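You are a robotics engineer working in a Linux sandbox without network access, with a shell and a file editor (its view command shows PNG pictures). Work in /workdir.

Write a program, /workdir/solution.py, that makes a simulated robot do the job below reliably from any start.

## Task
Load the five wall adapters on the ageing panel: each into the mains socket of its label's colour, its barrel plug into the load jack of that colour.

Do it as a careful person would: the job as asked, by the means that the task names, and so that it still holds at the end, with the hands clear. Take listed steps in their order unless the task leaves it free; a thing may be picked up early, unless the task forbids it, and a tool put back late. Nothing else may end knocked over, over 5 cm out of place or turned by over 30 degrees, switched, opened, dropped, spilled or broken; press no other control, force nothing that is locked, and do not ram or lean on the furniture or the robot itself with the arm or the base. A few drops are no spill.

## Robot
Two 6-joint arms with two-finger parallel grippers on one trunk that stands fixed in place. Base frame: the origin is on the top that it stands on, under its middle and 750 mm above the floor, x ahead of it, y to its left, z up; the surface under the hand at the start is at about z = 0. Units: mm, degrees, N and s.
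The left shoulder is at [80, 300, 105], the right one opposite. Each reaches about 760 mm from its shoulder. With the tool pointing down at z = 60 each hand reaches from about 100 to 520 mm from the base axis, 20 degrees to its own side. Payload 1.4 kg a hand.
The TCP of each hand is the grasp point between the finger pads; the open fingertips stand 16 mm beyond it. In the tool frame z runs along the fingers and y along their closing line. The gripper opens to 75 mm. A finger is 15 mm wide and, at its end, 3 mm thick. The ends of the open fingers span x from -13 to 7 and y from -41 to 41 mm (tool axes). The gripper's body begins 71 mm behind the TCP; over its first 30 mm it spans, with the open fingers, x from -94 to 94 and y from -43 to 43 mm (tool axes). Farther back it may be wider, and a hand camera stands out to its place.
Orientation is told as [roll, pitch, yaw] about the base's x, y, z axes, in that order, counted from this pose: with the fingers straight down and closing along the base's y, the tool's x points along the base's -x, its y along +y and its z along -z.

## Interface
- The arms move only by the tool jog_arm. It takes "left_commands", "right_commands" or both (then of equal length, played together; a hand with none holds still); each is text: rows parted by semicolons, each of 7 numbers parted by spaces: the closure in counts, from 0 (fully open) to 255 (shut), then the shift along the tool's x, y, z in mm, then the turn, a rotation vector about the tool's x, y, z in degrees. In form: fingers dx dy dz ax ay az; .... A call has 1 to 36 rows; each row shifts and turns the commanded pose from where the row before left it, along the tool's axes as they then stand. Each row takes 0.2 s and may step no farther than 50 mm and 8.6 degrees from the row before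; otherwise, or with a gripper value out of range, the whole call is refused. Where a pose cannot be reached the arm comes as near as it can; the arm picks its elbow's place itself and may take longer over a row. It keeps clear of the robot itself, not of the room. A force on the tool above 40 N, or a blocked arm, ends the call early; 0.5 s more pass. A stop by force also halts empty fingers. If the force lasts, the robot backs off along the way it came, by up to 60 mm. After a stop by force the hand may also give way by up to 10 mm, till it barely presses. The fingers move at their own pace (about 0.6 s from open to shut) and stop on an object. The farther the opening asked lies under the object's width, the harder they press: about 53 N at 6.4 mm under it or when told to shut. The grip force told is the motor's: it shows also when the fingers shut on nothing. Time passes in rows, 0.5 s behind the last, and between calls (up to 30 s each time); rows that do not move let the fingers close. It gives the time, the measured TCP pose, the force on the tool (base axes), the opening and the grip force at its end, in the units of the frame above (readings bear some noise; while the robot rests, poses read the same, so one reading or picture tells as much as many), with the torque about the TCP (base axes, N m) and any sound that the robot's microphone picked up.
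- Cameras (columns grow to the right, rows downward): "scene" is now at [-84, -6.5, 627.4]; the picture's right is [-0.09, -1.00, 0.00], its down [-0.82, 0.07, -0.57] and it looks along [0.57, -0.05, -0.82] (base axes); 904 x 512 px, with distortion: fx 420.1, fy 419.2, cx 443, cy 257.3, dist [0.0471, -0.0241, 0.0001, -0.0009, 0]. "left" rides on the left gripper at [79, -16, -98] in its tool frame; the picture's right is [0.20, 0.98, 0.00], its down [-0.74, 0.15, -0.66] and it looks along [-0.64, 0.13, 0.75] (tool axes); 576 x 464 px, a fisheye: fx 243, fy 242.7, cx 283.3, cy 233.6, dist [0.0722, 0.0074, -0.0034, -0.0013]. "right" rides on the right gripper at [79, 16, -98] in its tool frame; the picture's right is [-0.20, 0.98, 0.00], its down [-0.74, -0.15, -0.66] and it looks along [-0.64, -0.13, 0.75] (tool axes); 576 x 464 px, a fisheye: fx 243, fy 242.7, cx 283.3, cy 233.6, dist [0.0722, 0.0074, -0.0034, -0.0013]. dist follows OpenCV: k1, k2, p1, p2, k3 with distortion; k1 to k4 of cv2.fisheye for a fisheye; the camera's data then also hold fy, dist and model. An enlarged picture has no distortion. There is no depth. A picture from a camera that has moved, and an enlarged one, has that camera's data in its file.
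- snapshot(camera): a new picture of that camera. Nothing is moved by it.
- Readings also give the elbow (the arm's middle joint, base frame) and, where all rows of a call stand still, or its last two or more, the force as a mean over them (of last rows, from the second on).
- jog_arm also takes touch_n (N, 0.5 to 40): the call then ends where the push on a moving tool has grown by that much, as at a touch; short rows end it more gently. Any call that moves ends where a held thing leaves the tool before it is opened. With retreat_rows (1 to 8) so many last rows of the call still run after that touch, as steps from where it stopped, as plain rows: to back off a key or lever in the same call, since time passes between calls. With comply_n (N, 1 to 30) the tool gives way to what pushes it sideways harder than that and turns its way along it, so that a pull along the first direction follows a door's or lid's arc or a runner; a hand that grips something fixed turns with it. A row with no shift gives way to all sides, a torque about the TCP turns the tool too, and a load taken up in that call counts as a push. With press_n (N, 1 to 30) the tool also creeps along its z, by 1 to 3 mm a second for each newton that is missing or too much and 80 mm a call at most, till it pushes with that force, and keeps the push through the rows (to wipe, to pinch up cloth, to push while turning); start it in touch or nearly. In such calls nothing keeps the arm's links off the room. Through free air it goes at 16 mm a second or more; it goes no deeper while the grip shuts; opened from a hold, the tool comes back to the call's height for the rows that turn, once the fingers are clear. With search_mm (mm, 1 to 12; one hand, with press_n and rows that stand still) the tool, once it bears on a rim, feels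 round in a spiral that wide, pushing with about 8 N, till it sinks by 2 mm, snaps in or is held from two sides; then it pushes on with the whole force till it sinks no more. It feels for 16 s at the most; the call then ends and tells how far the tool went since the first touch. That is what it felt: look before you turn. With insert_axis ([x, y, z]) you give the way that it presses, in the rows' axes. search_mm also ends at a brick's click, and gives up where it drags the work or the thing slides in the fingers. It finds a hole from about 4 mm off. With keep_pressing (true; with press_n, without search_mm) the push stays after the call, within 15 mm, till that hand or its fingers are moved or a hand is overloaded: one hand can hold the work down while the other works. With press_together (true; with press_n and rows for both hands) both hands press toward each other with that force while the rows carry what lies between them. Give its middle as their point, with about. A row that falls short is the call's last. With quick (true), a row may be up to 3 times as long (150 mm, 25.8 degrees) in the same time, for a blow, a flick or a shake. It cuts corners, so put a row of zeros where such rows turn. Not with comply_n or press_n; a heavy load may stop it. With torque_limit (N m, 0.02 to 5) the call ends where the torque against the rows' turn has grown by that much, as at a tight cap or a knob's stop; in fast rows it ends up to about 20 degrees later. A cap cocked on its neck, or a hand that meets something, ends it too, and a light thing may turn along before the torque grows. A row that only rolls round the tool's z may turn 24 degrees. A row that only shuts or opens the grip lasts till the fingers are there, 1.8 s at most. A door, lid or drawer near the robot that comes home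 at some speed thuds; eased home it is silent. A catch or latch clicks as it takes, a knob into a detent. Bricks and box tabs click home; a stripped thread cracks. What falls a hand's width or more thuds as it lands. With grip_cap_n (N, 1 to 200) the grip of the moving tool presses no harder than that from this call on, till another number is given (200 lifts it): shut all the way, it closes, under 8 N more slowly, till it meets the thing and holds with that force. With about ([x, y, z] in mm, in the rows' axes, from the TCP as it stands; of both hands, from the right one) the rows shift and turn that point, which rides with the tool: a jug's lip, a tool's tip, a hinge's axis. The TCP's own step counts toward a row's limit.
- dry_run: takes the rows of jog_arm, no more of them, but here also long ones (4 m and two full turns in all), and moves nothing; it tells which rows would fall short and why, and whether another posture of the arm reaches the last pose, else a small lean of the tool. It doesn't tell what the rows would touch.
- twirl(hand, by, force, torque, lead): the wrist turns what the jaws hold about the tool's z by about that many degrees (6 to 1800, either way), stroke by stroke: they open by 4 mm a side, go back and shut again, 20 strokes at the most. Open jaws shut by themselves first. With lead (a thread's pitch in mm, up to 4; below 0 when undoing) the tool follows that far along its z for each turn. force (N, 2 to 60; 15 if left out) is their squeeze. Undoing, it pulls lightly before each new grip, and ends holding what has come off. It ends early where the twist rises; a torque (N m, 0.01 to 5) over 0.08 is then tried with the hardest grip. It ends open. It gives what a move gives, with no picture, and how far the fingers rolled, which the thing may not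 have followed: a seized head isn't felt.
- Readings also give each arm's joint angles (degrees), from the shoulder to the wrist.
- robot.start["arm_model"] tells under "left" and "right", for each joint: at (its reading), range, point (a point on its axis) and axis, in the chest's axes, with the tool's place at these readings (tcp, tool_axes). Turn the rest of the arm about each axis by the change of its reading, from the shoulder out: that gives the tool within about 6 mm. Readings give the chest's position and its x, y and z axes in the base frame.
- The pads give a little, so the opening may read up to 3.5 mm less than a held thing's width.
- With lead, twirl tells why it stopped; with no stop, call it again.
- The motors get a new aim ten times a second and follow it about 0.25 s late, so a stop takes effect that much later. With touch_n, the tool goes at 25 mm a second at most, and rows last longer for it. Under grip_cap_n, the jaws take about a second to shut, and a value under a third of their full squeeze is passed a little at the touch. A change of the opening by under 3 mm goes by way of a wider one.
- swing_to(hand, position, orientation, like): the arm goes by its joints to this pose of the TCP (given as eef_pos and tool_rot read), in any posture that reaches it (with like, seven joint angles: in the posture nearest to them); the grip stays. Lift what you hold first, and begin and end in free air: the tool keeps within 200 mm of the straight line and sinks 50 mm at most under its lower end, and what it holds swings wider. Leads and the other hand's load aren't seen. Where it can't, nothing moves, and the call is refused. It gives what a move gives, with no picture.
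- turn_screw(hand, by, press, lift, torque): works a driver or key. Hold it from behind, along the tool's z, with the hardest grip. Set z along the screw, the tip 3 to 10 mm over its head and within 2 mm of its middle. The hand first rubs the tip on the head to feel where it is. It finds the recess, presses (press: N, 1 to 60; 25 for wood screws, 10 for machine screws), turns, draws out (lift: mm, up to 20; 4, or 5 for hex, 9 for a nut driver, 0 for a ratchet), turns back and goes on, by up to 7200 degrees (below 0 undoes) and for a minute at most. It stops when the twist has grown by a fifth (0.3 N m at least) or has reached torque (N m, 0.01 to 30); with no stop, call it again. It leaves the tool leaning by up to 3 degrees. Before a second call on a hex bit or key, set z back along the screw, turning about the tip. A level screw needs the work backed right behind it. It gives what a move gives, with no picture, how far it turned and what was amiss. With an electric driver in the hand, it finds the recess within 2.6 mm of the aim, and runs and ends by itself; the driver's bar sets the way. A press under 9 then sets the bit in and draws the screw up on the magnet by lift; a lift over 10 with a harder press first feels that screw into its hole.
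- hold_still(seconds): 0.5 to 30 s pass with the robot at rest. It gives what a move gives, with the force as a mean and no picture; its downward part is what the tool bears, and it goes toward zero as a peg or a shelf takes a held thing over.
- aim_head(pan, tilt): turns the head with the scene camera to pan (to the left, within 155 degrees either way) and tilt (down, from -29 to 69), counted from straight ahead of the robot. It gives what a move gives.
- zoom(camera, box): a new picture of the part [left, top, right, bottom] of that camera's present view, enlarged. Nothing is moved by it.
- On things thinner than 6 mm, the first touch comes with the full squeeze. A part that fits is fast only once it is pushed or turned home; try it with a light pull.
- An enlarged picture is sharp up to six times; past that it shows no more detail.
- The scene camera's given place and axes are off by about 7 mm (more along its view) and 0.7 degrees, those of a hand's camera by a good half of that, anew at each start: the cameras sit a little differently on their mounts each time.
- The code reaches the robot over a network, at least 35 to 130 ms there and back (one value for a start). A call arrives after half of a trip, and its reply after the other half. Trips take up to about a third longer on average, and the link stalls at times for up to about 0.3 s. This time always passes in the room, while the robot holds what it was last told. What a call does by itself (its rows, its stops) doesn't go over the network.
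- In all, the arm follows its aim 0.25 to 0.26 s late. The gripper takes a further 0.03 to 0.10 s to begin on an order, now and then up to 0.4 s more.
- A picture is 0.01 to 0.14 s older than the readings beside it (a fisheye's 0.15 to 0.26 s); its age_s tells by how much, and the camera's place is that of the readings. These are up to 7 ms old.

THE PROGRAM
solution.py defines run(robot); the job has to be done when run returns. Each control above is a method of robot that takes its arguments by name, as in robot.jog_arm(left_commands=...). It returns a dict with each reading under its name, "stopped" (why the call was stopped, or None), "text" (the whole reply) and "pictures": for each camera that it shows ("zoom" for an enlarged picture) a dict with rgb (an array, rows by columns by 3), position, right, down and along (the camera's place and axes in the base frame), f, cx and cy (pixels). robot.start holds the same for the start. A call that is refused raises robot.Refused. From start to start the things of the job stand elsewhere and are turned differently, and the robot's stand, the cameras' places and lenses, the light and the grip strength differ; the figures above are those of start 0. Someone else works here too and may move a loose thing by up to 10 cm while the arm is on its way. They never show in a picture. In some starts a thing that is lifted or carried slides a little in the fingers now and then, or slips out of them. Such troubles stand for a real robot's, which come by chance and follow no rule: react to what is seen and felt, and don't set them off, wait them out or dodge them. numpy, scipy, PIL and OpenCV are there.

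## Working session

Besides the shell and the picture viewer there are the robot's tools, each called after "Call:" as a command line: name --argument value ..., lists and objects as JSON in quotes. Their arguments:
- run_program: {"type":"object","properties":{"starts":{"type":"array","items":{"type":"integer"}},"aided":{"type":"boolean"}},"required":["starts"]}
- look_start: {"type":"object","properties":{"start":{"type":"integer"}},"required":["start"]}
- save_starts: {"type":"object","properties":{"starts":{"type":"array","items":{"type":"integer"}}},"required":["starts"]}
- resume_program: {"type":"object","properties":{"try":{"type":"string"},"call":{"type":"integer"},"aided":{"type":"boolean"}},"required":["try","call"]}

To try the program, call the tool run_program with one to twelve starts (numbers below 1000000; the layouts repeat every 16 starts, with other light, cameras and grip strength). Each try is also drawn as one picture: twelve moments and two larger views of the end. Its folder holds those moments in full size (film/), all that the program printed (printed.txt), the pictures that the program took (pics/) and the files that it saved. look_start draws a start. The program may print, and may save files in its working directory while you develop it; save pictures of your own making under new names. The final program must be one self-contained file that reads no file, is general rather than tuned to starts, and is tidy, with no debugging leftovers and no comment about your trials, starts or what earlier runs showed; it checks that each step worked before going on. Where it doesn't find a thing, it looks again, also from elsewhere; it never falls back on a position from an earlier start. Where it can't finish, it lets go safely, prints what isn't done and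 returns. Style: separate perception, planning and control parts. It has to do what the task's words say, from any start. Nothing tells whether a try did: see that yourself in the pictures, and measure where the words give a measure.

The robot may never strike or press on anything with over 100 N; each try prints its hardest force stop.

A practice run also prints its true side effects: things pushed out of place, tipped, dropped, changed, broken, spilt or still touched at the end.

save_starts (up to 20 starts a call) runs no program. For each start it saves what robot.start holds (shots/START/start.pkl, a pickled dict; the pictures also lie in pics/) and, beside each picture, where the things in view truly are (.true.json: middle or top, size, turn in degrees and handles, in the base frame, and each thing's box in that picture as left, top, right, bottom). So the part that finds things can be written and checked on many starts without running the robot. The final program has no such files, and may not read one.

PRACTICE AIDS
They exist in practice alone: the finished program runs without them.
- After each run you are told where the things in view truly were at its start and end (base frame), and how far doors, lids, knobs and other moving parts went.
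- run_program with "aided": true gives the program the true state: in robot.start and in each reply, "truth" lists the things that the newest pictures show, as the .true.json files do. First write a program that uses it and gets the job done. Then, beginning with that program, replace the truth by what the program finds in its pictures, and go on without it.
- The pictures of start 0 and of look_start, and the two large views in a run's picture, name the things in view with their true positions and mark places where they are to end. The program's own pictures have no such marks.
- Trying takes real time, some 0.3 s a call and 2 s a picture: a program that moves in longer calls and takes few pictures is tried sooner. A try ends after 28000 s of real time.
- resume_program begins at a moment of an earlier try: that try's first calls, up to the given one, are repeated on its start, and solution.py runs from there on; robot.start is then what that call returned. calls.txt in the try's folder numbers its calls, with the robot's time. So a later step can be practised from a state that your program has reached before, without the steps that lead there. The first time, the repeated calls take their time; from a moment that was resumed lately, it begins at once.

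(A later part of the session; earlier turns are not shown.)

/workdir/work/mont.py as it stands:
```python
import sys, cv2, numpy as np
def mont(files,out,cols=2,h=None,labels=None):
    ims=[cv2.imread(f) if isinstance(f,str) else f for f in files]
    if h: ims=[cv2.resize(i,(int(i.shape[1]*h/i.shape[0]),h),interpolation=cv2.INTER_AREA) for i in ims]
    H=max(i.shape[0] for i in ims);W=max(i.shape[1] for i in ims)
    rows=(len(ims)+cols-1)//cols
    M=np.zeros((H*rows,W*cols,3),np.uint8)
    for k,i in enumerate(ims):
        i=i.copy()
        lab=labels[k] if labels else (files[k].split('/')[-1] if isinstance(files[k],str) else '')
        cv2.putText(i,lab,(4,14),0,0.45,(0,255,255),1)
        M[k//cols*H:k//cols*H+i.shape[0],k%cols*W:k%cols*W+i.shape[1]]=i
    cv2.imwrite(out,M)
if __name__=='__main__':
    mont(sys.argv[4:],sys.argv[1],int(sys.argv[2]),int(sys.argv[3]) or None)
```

View /workdir/work/a.png

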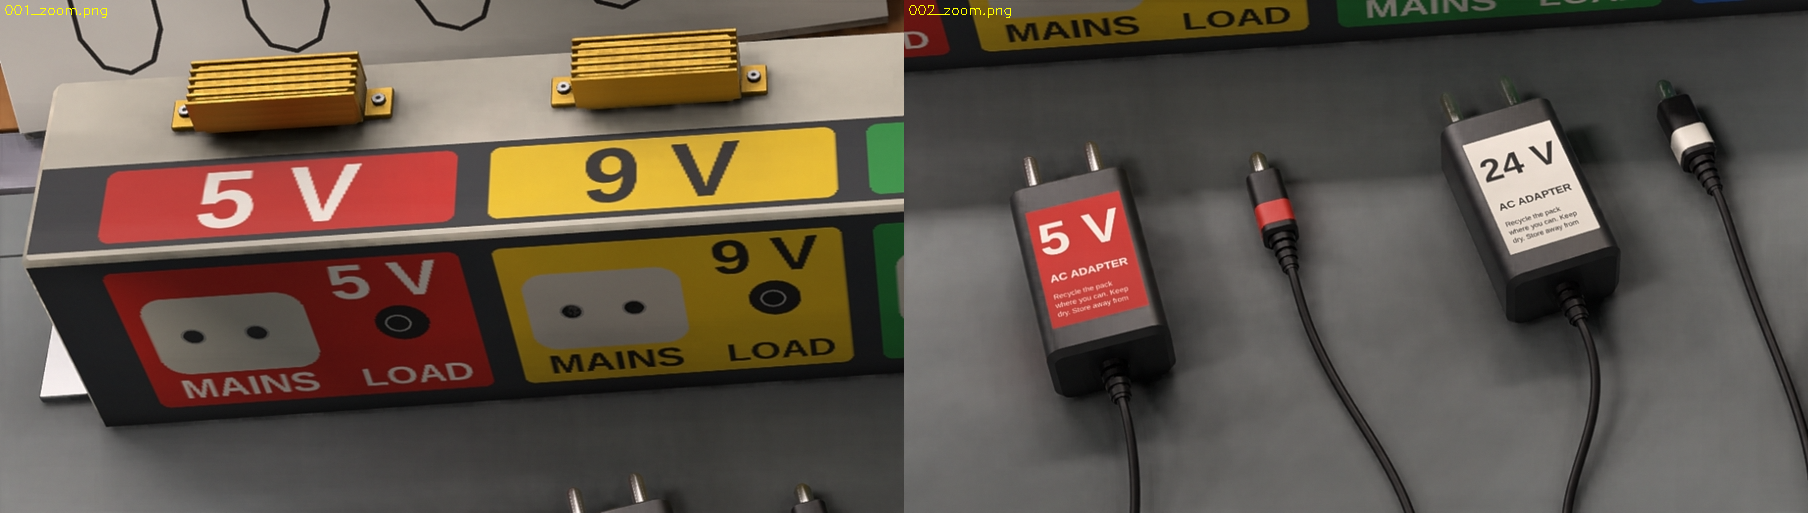

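View /workdir/work/b.png

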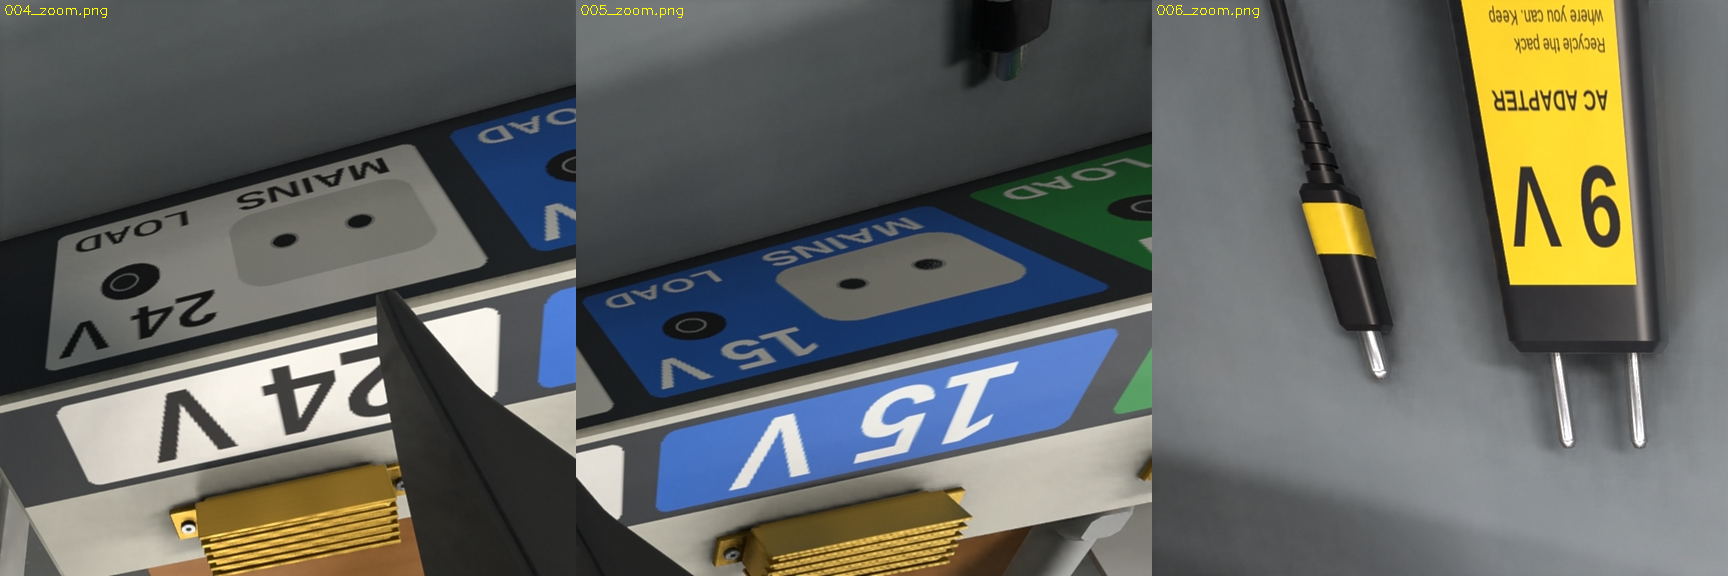

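View /workdir/runs/002_start0/film.png

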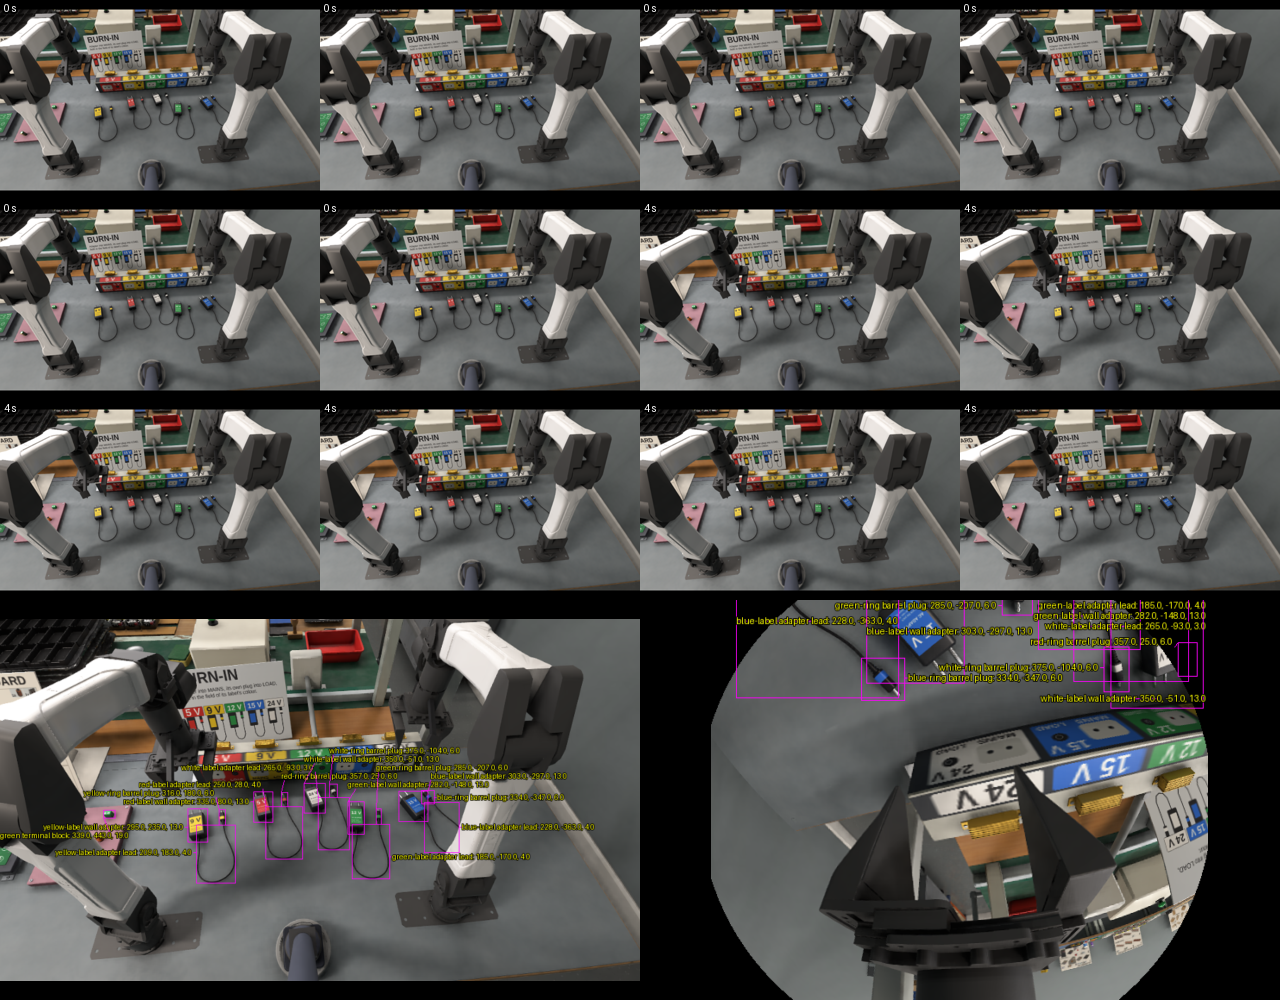

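```bash
cd /workdir; cat > work/geo.py <<'EOF'
import numpy as np, cv2, json
from scipy.spatial.transform import Rotation as Rot
def camT(p):
    R=np.array([p['right'],p['down'],p['along']],float).T
    u,s,vt=np.linalg.svd(R); T=np.eye(4); T[:3,:3]=u@vt; T[:3,3]=p['position']; return T
def projc(p,X):
    X=np.asarray(X,float); sh=X.shape[:-1]; X=X.reshape(-1,3)
    m=p.get('model')
    if m=='fisheye':
        r=np.hypot(X[:,0],X[:,1]); th=np.arctan2(r,X[:,2]); k=p['dist']; t2=th*th
        d=th*(1+t2*(k[0]+t2*(k[1]+t2*(k[2]+t2*k[3]))))/np.maximum(r,1e-9)
        x,y=X[:,0]*d,X[:,1]*d
    else:
        x,y=X[:,0]/X[:,2],X[:,1]/X[:,2]
        if m=='radial':
            k1,k2,p1,p2,k3=p['dist']; r2=x*x+y*y; g=1+r2*(k1+r2*(k2+r2*k3))
            x,y=x*g+2*p1*x*y+p2*(r2+2*x*x),y*g+p1*(r2+2*y*y)+2*p2*x*y
    return np.stack([p['f']*x+p['cx'],p.get('fy',p['f'])*y+p['cy']],-1).reshape(sh+(2,))
def proj(p,X,T=None):
    T=camT(p) if T is None else T
    return projc(p,(np.asarray(X,float)-T[:3,3])@T[:3,:3])
def rayc(p,uv):
    uv=np.asarray(uv,float).reshape(-1,1,2)
    K=np.array([[p['f'],0,p['cx']],[0,p.get('fy',p['f']),p['cy']],[0,0,1]])
    m=p.get('model')
    if m=='fisheye': n=cv2.fisheye.undistortPoints(uv,K,np.array(p['dist']))
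    else: n=cv2.undistortPoints(uv,K,np.array(p.get('dist',[0,0,0,0.])))
    n=n.reshape(-1,2); return np.c_[n,np.ones(len(n))]
def hit(p,uv,ax,val,T=None):
    T=camT(p) if T is None else T
    d=rayc(p,uv)@T[:3,:3].T
    return T[:3,3]+d*((val-T[ax,3])/d[:,ax])[:,None]
def load(f):
    p=json.load(open(f[:-4]+'.json')); p['rgb']=cv2.imread(f)[...,::-1].copy(); return p
def rect(p,o,u,v,w,h,res,T=None):
    a,b=np.meshgrid(np.arange(int(w*res))/res,np.arange(int(h*res))/res)
    X=np.array(o)+a[...,None]*np.array(u)+b[...,None]*np.array(v)
    m=proj(p,X,T).astype(np.float32)
    return cv2.remap(p['rgb'],m[...,0],m[...,1],cv2.INTER_LINEAR)
EOF
cd work; python3 -c "
from geo import *
np.set_printoptions(precision=1,suppress=True)
p=load('../runs/002_start0/pics/001_zoom.png')
b=hit(p,[[107,426],[900,372]],2,0);print(b)
x=b[:,0].mean()
print(hit(p,[[193,337],[257,332],[399,323],[571,312],[634,307],[773,298],[27,268],[103,275],[163,407],[460,252],[494,385],[491,250]],0,x))
p=load('../runs/002_start0/pics/002_zoom.png')
print(hit(p,np.array([[1025,212],[1120,190],[1147,307],[1052,329]])-[904,0],2,26))
print(hit(p,np.array([[1030,157],[1092,143]])-[904,0],2,13))
print(hit(p,np.array([[1257,154],[1275,212]])-[904,0],2,8))
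"

```

```text
[[421.9 250.7   0. ]
 [422.2   3.5   0. ]]
[[422.1 213.2  39.3]
 [422.1 194.2  39.7]
 [422.1 152.   39.5]
 [422.1 100.6  39.4]
 [422.1  81.6  39.8]
 [422.1  39.8  39.8]
 [422.1 250.5  74.3]
 [422.1 230.5  69.2]
 [422.1 231.4   7.3]
 [422.1 128.   69.2]
 [422.1 129.6   7.2]
 [422.1 119.   69.2]]
[[346.  101.3  26. ]
 [351.4  74.   26. ]
 [310.1  66.2  26. ]
 [305.1  92.8  26. ]]
[[375.4 102.7  13. ]
 [379.   84.2  13. ]]
[[374.3  35.1   8. ]
 [352.4  30.3   8. ]]
```

```bash
cd /workdir; cat > work/dev.py <<'EOF'
import numpy as np, pickle
from scipy.spatial.transform import Rotation as Rot
from geo import *
np.set_printoptions(precision=2,suppress=True,linewidth=200)
R0=np.diag([-1.,1,-1])
def pose(p,rpy):
    T=np.eye(4); T[:3,:3]=Rot.from_euler('xyz',rpy,degrees=True).as_matrix()@R0; T[:3,3]=p; return T
def rpy(T): return Rot.from_matrix(T[:3,:3]@R0).as_euler('xyz',degrees=True)
class Arm:
    def __init__(s,robot,side):
        s.robot=robot; s.side=side; s.take(robot.start); s.cmd=s.T.copy(); s.g=0
    def take(s,r):
        s.r=r; s.T=pose(r[s.side+'_eef_pos'],r[s.side+'_tool_rot']); s.F=np.array(r.get(s.side+'_mean force',r[s.side+'_ft_force'])); s.w=r[s.side+'_width']; s.q=np.array(r[s.side+'_joint angles'])
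    def rows(s,T,step=25,turn=7,rest=0):
        A=s.cmd; rv=Rot.from_matrix(A[:3,:3].T@T[:3,:3]).as_rotvec(); d=T[:3,3]-A[:3,3]
        n=int(max(1,np.ceil(np.linalg.norm(d)/step),np.ceil(np.degrees(np.linalg.norm(rv))/turn)))
        out=[]
        for i in range(n):
            R=A[:3,:3]@Rot.from_rotvec(rv*i/n).as_matrix()
            out.append(np.r_[R.T@d/n,np.degrees(rv)/n])
        out+=[np.zeros(6)]*rest
        return ';'.join(f'{s.g} '+' '.join(f'{v:.4f}' for v in r) for r in out)
    def go(s,T,step=25,turn=7,rest=0,**kw):
        r=s.robot.jog_arm(**{s.side+'_commands':s.rows(T,step,turn,rest)},**kw); s.cmd=T.copy(); s.take(r); s.log(); return r
    def log(s):
        print(f"t={s.r['time']:.1f}",s.side,'cmd',s.cmd[:3,3],rpy(s.cmd),'err',s.T[:3,3]-s.cmd[:3,3],rpy(s.T)-rpy(s.cmd),'F',s.F,'w',s.w,s.r[s.side+'_gripper_force'],'q',s.q,s.r['stopped'] or '')
    def by(s,d,**kw):
        T=s.cmd.copy(); T[:3,3]+=d; return s.go(T,**kw)
class Rec:
    def __init__(s,robot): s.robot=robot; s.items=[]
    def snap(s,cam,arm=None,tag=''):
        r=s.robot.snapshot(camera=cam); return s.add(r['pictures'][cam],cam,arm,tag,r)
    def zoom(s,cam,box,arm=None,tag=''):
        r=s.robot.zoom(camera=cam,box=[int(b) for b in box]); return s.add(r['pictures']['zoom'],cam,arm,tag,r)
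    def add(s,p,cam,arm,tag,r):
        p=dict(p,cam=cam,tag=tag,truth=r.get('truth'))
        if arm: p.update(T=arm.T.copy(),cmd=arm.cmd.copy(),q=arm.q.copy(),F=arm.F.copy())
        s.items.append(p); return p
    def save(s,n='rec.pkl'): pickle.dump(s.items,open(n,'wb'))
EOF
cat > solution.py <<'EOF'
import sys; sys.path.insert(0,'/workdir/work')
from dev import *
def run(robot):
    L,R=Arm(robot,'left'),Arm(robot,'right'); rec=Rec(robot)
    sc=robot.start['pictures']['scene']
    # gripper from the side
    L.go(pose([300,120,120],[0,0,0])); R.go(pose([300,-30,150],[0,-45,90]))
    rec.snap('right',R,'side'); rec.zoom('right',[190,110,390,310],R,'side')
    L.g=218; L.go(L.cmd); rec.snap('left',L,'closed'); rec.zoom('left',[220,150,340,270],L,'closed')
    u=proj(sc,[300,120,170]); rec.zoom('scene',[u[0]-150,u[1]-85,u[0]+150,u[1]+85],None,'grip')
    L.g=0
    R.go(pose([300,-300,120],[0,-30,0]))
    for A,ys in((L,[180,68,-44]),(R,[-268,-156,-44])):
        for y in ys:
            for x,z,pt,yw in((380,60,-30,0),(370,90,-15,15),(340,70,-40,-15)):
                A.go(pose([x,y,z],[0,pt,yw]),rest=2)
                p=rec.snap(A.side,A,'panel'); u=proj(p,[422,y,39]); rec.zoom(A.side,[u[0]-85,max(0,u[1]-85),u[0]+85,u[1]+85],A,'panel')
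        A.go(pose([300,300*np.sign(ys[0]),120],[0,-30,0]))
    for y in [180,68,-44,-156,-268]:
        u=proj(sc,[422,y,39]); rec.zoom('scene',[u[0]-75,u[1]-42,u[0]+75,u[1]+43],None,'panel')
    rec.save()
EOF
```

```text
(no output)
```

Call:
run_program --starts '[0]' --aided true

```text
start 0: the program ran to its end; ended at 59 s after 70 calls; force stops 0; side effects: none; picture: runs/003_start0/film.png
truly, at the start (base frame, mm): red-label adapter lead middle [250.0, 28.0, 4.0]; red-label wall adapter middle [335.0, 80.0, 13.0], turned -78.0 degrees; red-ring barrel plug middle [357.0, 25.0, 6.0], turned -78.0 degrees; yellow-label adapter lead middle [209.0, 183.0, 4.0]; yellow-label wall adapter middle [295.0, 235.0, 13.0], turned -79.0 degrees; yellow-ring barrel plug middle [316.0, 180.0, 6.0], turned -79.0 degrees; green-label adapter lead middle [185.0, -170.0, 4.0]; green-label wall adapter middle [282.0, -148.0, 13.0], turned -97.0 degrees; green-ring barrel plug middle [285.0, -207.0, 6.0], turned -97.0 degrees; blue-label adapter lead middle [228.0, -363.0, 4.0]; blue-label wall adapter middle [303.0, -297.0, 13.0], turned -68.0 degrees; blue-ring barrel plug middle [334.0, -347.0, 6.0], turned -68.0 degrees; white-label adapter lead middle [265.0, -93.0, 3.0]; white-label wall adapter middle [350.0, -51.0, 13.0], turned -75.0 degrees; white-ring barrel plug middle [375.0, -104.0, 6.0], turned -75.0 degrees; green terminal block middle [339.0, 443.0, 19.0], turned 0.0 degrees
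truly, at the end (base frame, mm): red-label adapter lead middle [250.0, 28.0, 4.0]; red-label wall adapter middle [335.0, 80.0, 13.0], turned -78.0 degrees; red-ring barrel plug middle [357.0, 25.0, 6.0], turned -78.0 degrees; yellow-label adapter lead middle [209.0, 183.0, 4.0]; yellow-label wall adapter middle [295.0, 235.0, 13.0], turned -79.0 degrees; yellow-ring barrel plug middle [316.0, 180.0, 6.0], turned -79.0 degrees; green-label adapter lead middle [185.0, -170.0, 4.0]; green-label wall adapter middle [282.0, -148.0, 13.0], turned -97.0 degrees; green-ring barrel plug middle [285.0, -207.0, 6.0], turned -97.0 degrees; blue-label adapter lead middle [228.0, -363.0, 4.0]; blue-label wall adapter middle [303.0, -297.0, 13.0], turned -68.0 degrees; blue-ring barrel plug middle [334.0, -347.0, 6.0], turned -68.0 degrees; white-label adapter lead middle [265.0, -93.0, 3.0]; white-label wall adapter middle [350.0, -51.0, 13.0], turned -75.0 degrees; white-ring barrel plug middle [375.0, -104.0, 6.0], turned -75.0 degrees; copper rod coil middle [275.0, 445.0, 23.0], turned -90.0 degrees
t cmd [340.  68.  70.] [  0. -40. -15.] err [ 1.7 -0.5 -1.1] [-0.6  0.6  0.6] F [ 2.09 -1.86  0.62] w 75.0 0.0 q [ 45.1   0.    0.  123.   21.4 108.4  24.6] 
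t=26.6 left cmd [380. -44.  60.] [  0. -30.   0.] err [0.6 1.3 3.2] [-0.4 -0.1 -0. ] F [-2.26  4.07 -1.51] w 75.0 0.0 q [ 51.1  32.6   0.   77.8  49.3 112.7  46.9] 
t=28.6 left cmd [370. -44.  90.] [ -0. -15.  15.] err [-2.  -0.4  3.8] [-0.3 -0.3 -0.5] F [-3.55  3.97 -1.55] w 75.0 0.2 q [ 48.3  43.7   0.   50.1  78.7 103.4  61.9] 
t=31.1 left cmd [340. -44.  70.] [  0. -40. -15.] err [ 0.8 -0.2 -2.2] [-0.1  0.9  0.4] F [ 2.25 -3.05  0.37] w 75.0 0.0 q [ 56.9  19.4   0.   99.6  30.  115.   35.2] 
t=34.8 left cmd [300. 300. 120.] [  0. -30.   0.] err [-0.6 -0.1 -4.9] [ 0.1  0.6 -0.1] F [ 0.1 -1.1 -1.6] w 75.0 0.0 q [  0.1 -25.2   0.  128.4  47.4  90.2   0. ] 
t=36.8 right cmd [ 380. -268.   60.] [  0. -30.   0.] err [-5.7 -1.3 -1.4] [0.4 0.8 0.1] F [-1.8  -1.14 -0.78] w 74.7 0.0 q [  6.2  -4.9   0.  126.7  29.1  92.6   5.3] 
t=38.8 right cmd [ 370. -268.   90.] [ -0. -15.  15.] err [-3.4 -0.4 -1.3] [-0.1  0.  -0.2] F [-2.8   0.19 -1.47] w 74.7 0.2 q [  5.9   4.2   0.  107.8  53.2  87.8  -8.5] 
t=41.2 right cmd [ 340. -268.   70.] [  0. -40. -15.] err [1.  0.4 0.8] [0.  0.3 0.2] F [ 2.42 -0.34  1.44] w 74.7 0.0 q [ 13.5 -19.9   0.  139.   24.8 107.6  22.5] 
t=43.5 right cmd [ 380. -156.   60.] [  0. -30.   0.] err [-1.5 -4.2 -0.9] [-0.4 -0.4 -0.1] F [-2.22 -2.19 -1.05] w 74.7 0.0 q [ 27.4   2.8   0.  119.   30.9 103.9  24.2] 
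t=45.6 right cmd [ 370. -156.   90.] [ -0. -15.  15.] err [-1.4 -0.5 -0.9] [-0.1 -0.1 -0.2] F [-3.78 -0.77 -1.89] w 74.7 0.0 q [25.  11.   0.  99.9 54.3 92.8  9.9] 
t=48.1 right cmd [ 340. -156.   70.] [  0. -40. -15.] err [0.9 0.1 0. ] [-0.2  0.8  0.3] F [2.21 1.6  0.78] w 74.7 0.2 q [ 37.5  -5.7   0.  126.7  32.6 120.1  45. ] 
t=50.3 right cmd [380. -44.  60.] [  0. -30.   0.] err [ 1.4 -3.9  0.7] [ 0.  -0.3 -1. ] F [-2.32 -3.21 -1.17] w 74.7 0.0 q [ 42.6  17.8   0.  100.1  39.2 110.3  39.4] 
t=52.4 right cmd [370. -44.  90.] [ -0. -15.  15.] err [-1.  -0.2  1.1] [-0.3 -0.4 -0.2] F [-3.68 -2.47 -1.83] w 74.7 0.0 q [39.8 24.6  0.  81.4 60.1 96.7 24.2] 
t=54.8 right cmd [340. -44.  70.] [  0. -40. -15.] err [ 1.7 -0.1 -1.2] [-0.5  0.9  0.8] F [1.54 1.92 0.45] w 74.7 0.0 q [ 52.1  13.6   0.  105.2  43.7 125.6  60.9] 
t=57.9 right cmd [ 300. -300.  120.] [  0. -30.   0.] err [-1.8  0.6 -5.2] [-0.3  0.8 -0.4] F [-0.2  1.3 -2.4] w 74.7 0.1 q [  0.5 -25.3   0.  128.5  47.6  90.8   0.8]
```

```bash
cd /workdir; P=runs/003_start0/pics; ls $P | grep png | head -20 | tr '\n' ' '; python3 work/mont.py work/a.png 3 464 $P/003_right.png $P/004_zoom.png $P/006_left.png $P/007_zoom.png $P/011_left.png $P/012_zoom.png
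```

```text
000_left.png 000_right.png 000_scene.png 004_right.png 005_zoom.png 007_left.png 008_zoom.png 009_zoom.png 013_left.png 014_zoom.png 016_left.png 017_zoom.png 020_left.png 021_zoom.png 023_left.png 024_zoom.png 026_left.png 027_zoom.png 030_left.png 031_zoom.png [ WARN:0@0.007] global loadsave.cpp:275 findDecoder imread_('runs/003_start0/pics/003_right.png'): can't open/read file: check file path/integrity
[ WARN:0@0.007] global loadsave.cpp:275 findDecoder imread_('runs/003_start0/pics/004_zoom.png'): can't open/read file: check file path/integrity
[ WARN:0@0.007] global loadsave.cpp:275 findDecoder imread_('runs/003_start0/pics/006_left.png'): can't open/read file: check file path/integrity
[ WARN:0@0.007] global loadsave.cpp:275 findDecoder imread_('runs/003_start0/pics/007_zoom.png'): can't open/read file: check file path/integrity
[ WARN:0@0.007] global loadsave.cpp:275 findDecoder imread_('runs/003_start0/pics/011_left.png'): can't open/read file: check file path/integrity
[ WARN:0@0.007] global loadsave.cpp:275 findDecoder imread_('runs/003_start0/pics/012_zoom.png'): can't open/read file: check file path/integrity
Traceback (most recent call last):
  File "/workdir/work/mont.py", line 15, in <module>
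    mont(sys.argv[4:],sys.argv[1],int(sys.argv[2]),int(sys.argv[3]) or None)
    ~~~~^^^^^^^^^^^^^^^^^^^^^^^^^^^^^^^^^^^^^^^^^^^^^^^^^^^^^^^^^^^^^^^^^^^^
  File "/workdir/work/mont.py", line 4, in mont
    if h: ims=[cv2.resize(i,(int(i.shape[1]*h/i.shape[0]),h),interpolation=cv2.INTER_AREA) for i in ims]
                                 ^^^^^^^
AttributeError: 'NoneType' object has no attribute 'shape'
```

View /workdir/work/a.png

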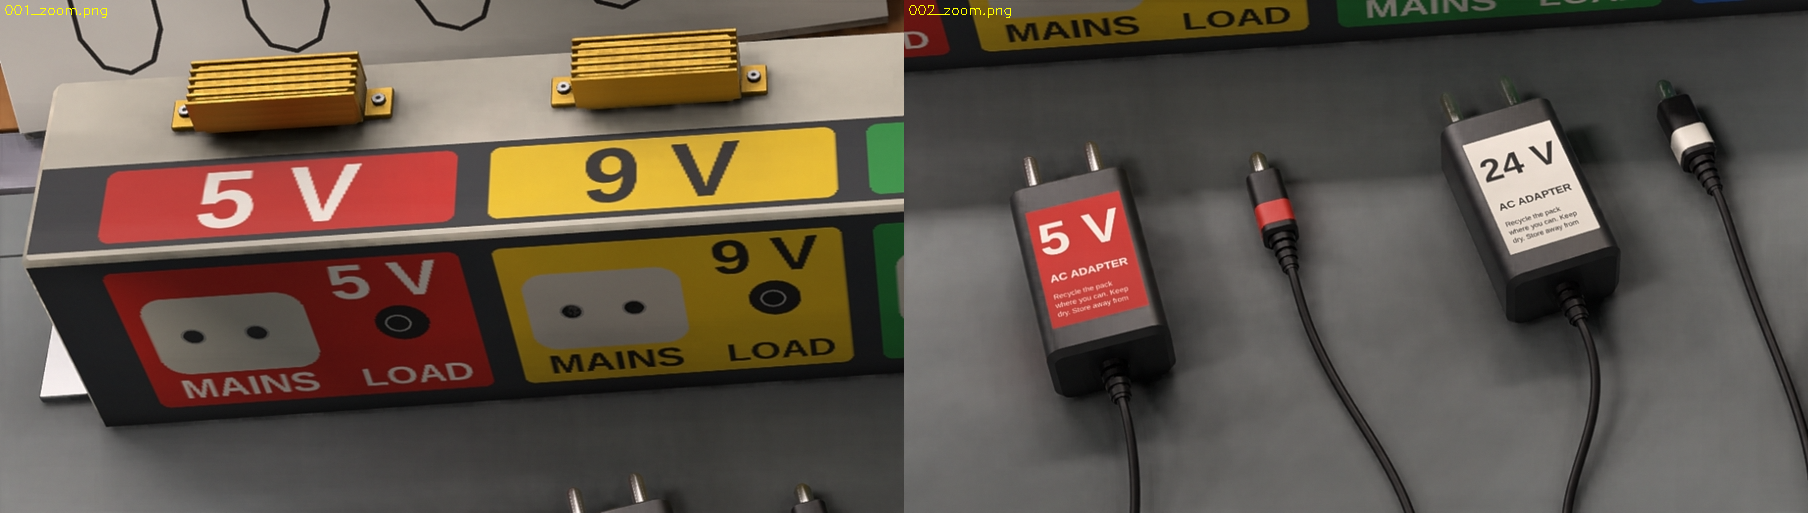

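```bash
cd /workdir; P=runs/003_start0/pics; python3 work/mont.py work/a.png 3 464 $P/004_right.png $P/005_zoom.png $P/007_left.png $P/008_zoom.png $P/013_left.png $P/014_zoom.png
```

```text
(no output)
```

View /workdir/work/a.png

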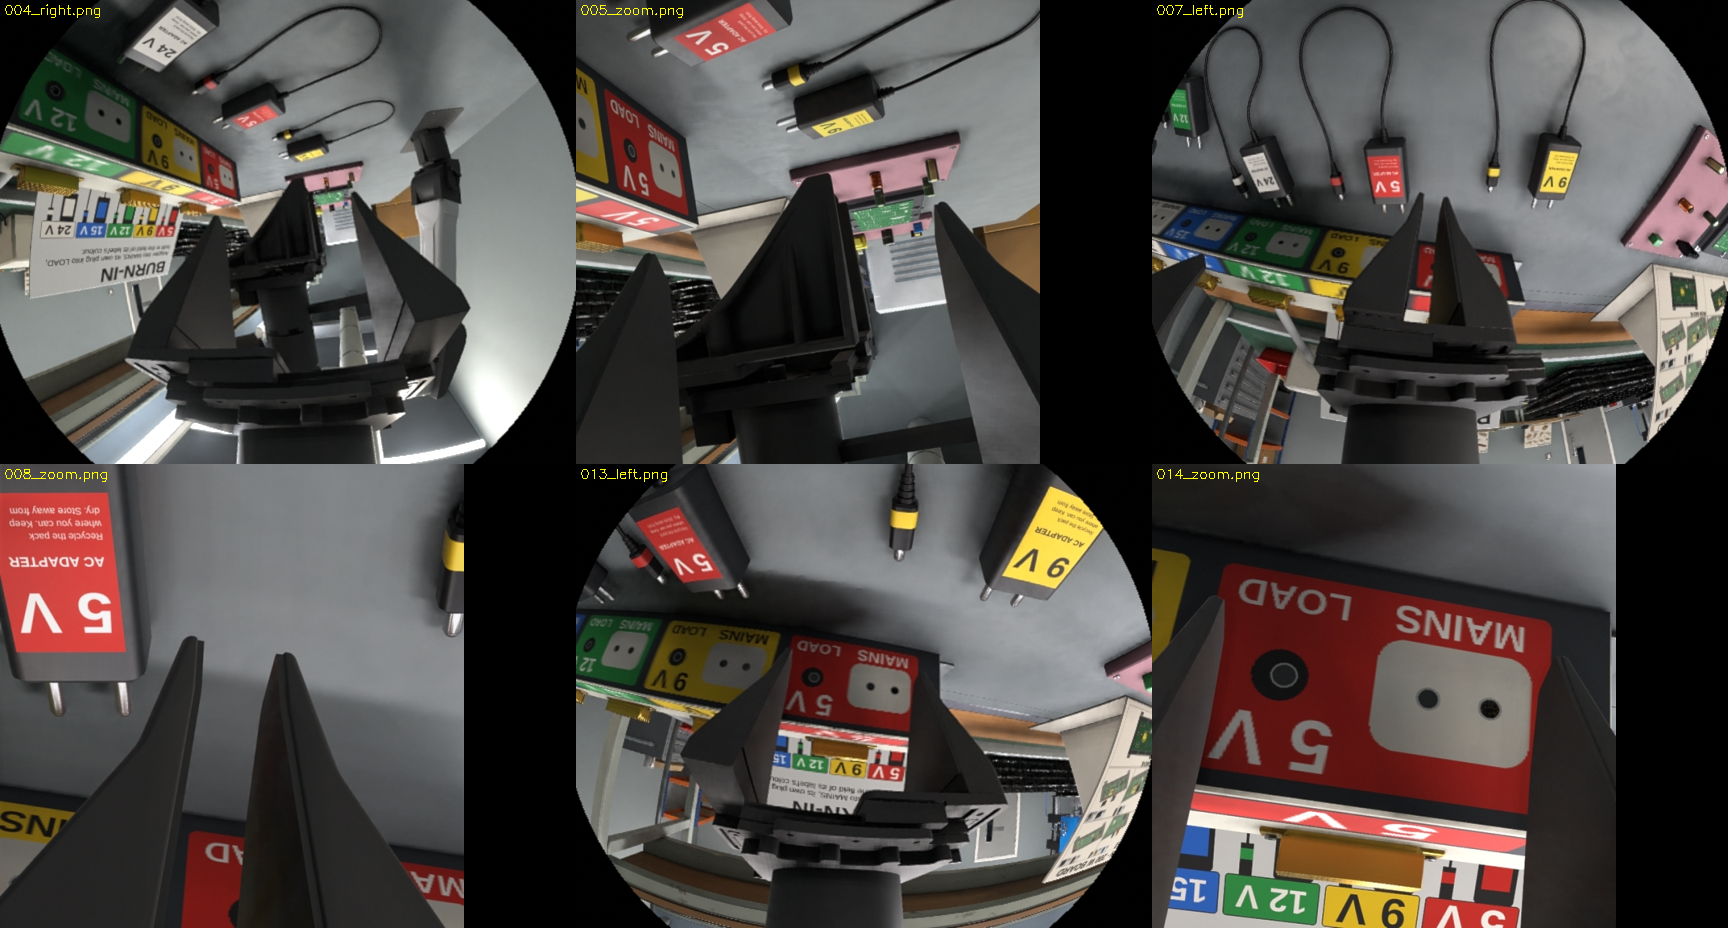

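```bash
cd /workdir/work; head -5 ../runs/003_start0/printed.txt; python3 -c "
from dev import *
from mont import mont
it=pickle.load(open('../runs/003_start0/rec.pkl','rb'))
p=it[1]
im=rect(p,[230,120-39,240],[1,0,0],[0,0,-1],170,150,5)
im=(255*(im/255.)**0.5).astype(np.uint8)[...,::-1].copy()
for x in range(0,170,10): cv2.line(im,(x*5,0),(x*5,750),(0,90,0),1); cv2.putText(im,str(x-70),(x*5,740),0,0.4,(0,255,255))
for z in range(0,150,10): cv2.line(im,(0,z*5),(850,z*5),(0,90,0),1); cv2.putText(im,str(120-z),(0,z*5),0,0.4,(0,255,255))
g=(255*(it[4]['rgb']/255.)**0.6).astype(np.uint8)[...,::-1].copy()
mont([im,g],'a.png',2)
"
```

```text
t=2.4 left cmd [300. 120. 120.] [0. 0. 0.] err [-0.1  0.2 -0.7] [-0.3  0.6 -0.1] F [1.4 0.2 1. ] w 75.0 0.1 q [32.  14.3  0.  89.8 76.2 89.4 31.9] 
t=5.8 right cmd [300. -30. 150.] [  0. -45.  90.] err [ 2.7 -2.3 -0.3] [ 0.4  0.3 -1.1] F [1.7 0.9 2.1] w 74.7 0.0 q [ 36.9  -1.5   0.  106.8  43.7  56.1 -42.4] 
t=7.3 left cmd [300. 120. 120.] [0. 0. 0.] err [-0.3  0.3 -1.3] [-0.1  0.4 -0.2] F [ 2.28 -0.67  1.  ] w 11.1 0.1 q [32.2 14.3  0.  90.  76.1 89.7 32. ] 
t=10.9 right cmd [ 300. -300.  120.] [  0. -30.   0.] err [2.5 1.7 4.6] [ 0.1 -1.   1. ] F [0.  1.6 1.3] w 74.7 0.1 q [  0.1 -25.9   0.  127.3  47.7  89.4  -0.7] 
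t=13.0 left cmd [380. 180.  60.] [  0. -30.   0.] err [-0.9 -2.5 -1.4] [-0.2  0.8 -0.1] F [ 2.31 -1.39  0.92] w 75.0 0.0 q [ 23.8   1.8   0.  119.9  31.1 101.2  21. ] 
```

View /workdir/work/a.png

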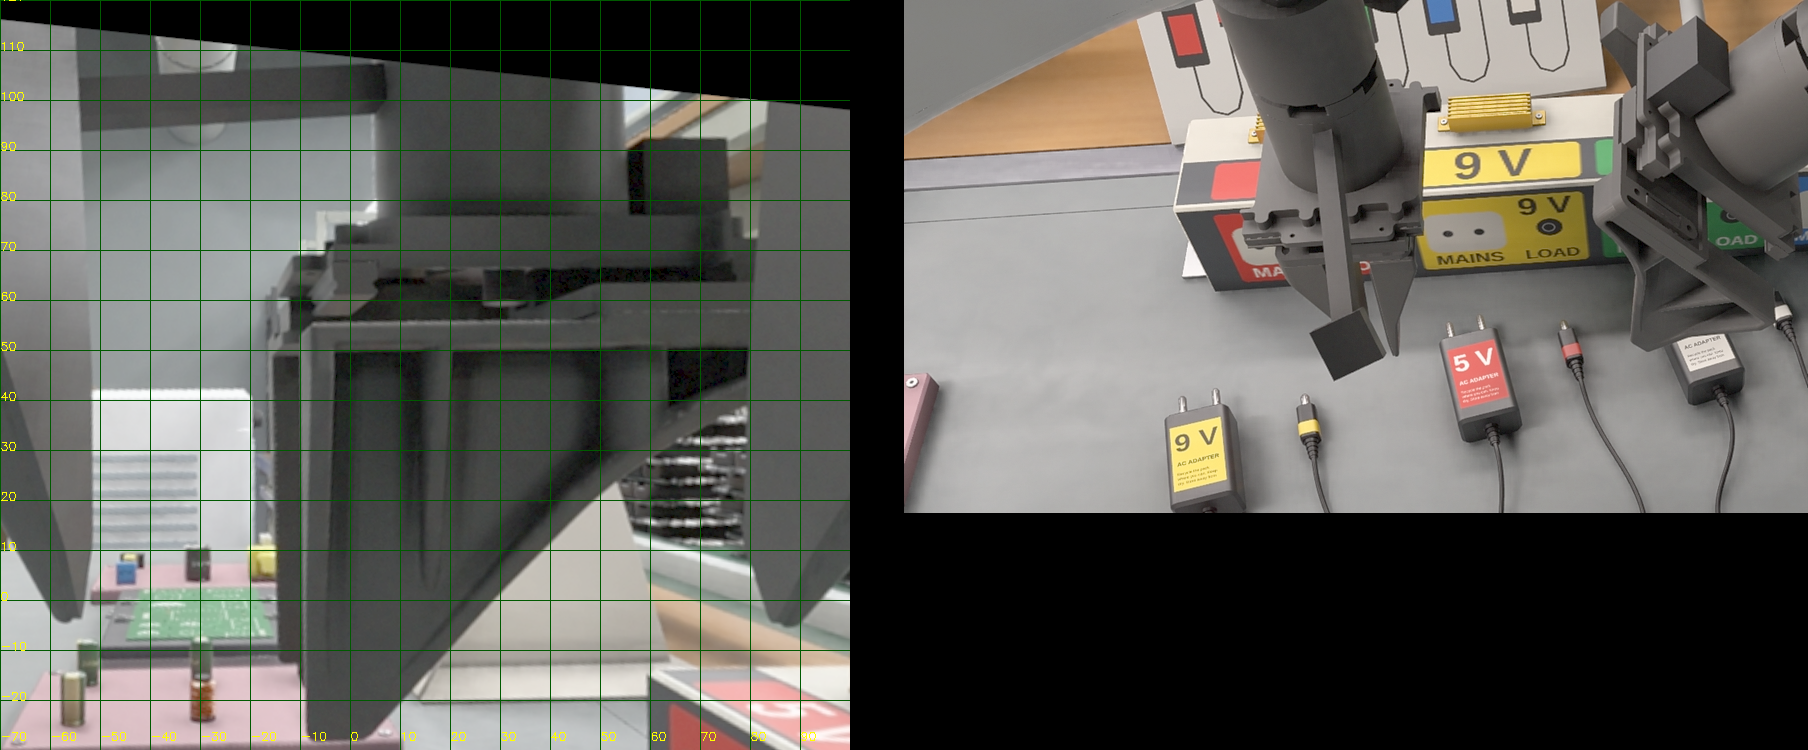

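```bash
cd /workdir/work; python3 -c "
from dev import *
from mont import mont
it=pickle.load(open('../runs/003_start0/rec.pkl','rb'))
sc=[p for p in it if p['cam']=='scene' and p['tag']=='panel']
ims=[]
for p,y in zip(sc,[180,68,-44,-156,-268]):
    a=rect(p,[422.1,y+60,78],[0,-1,0],[0,0,-1],120,80,5)
    b=rect(p,[422.1+40,y+60,75],[0,-1,0],[-1,0,0],120,40,5)
    ims.append(np.vstack([b,a])[...,::-1].copy())
mont(ims,'a.png',3)
"
```

```text
(no output)
```

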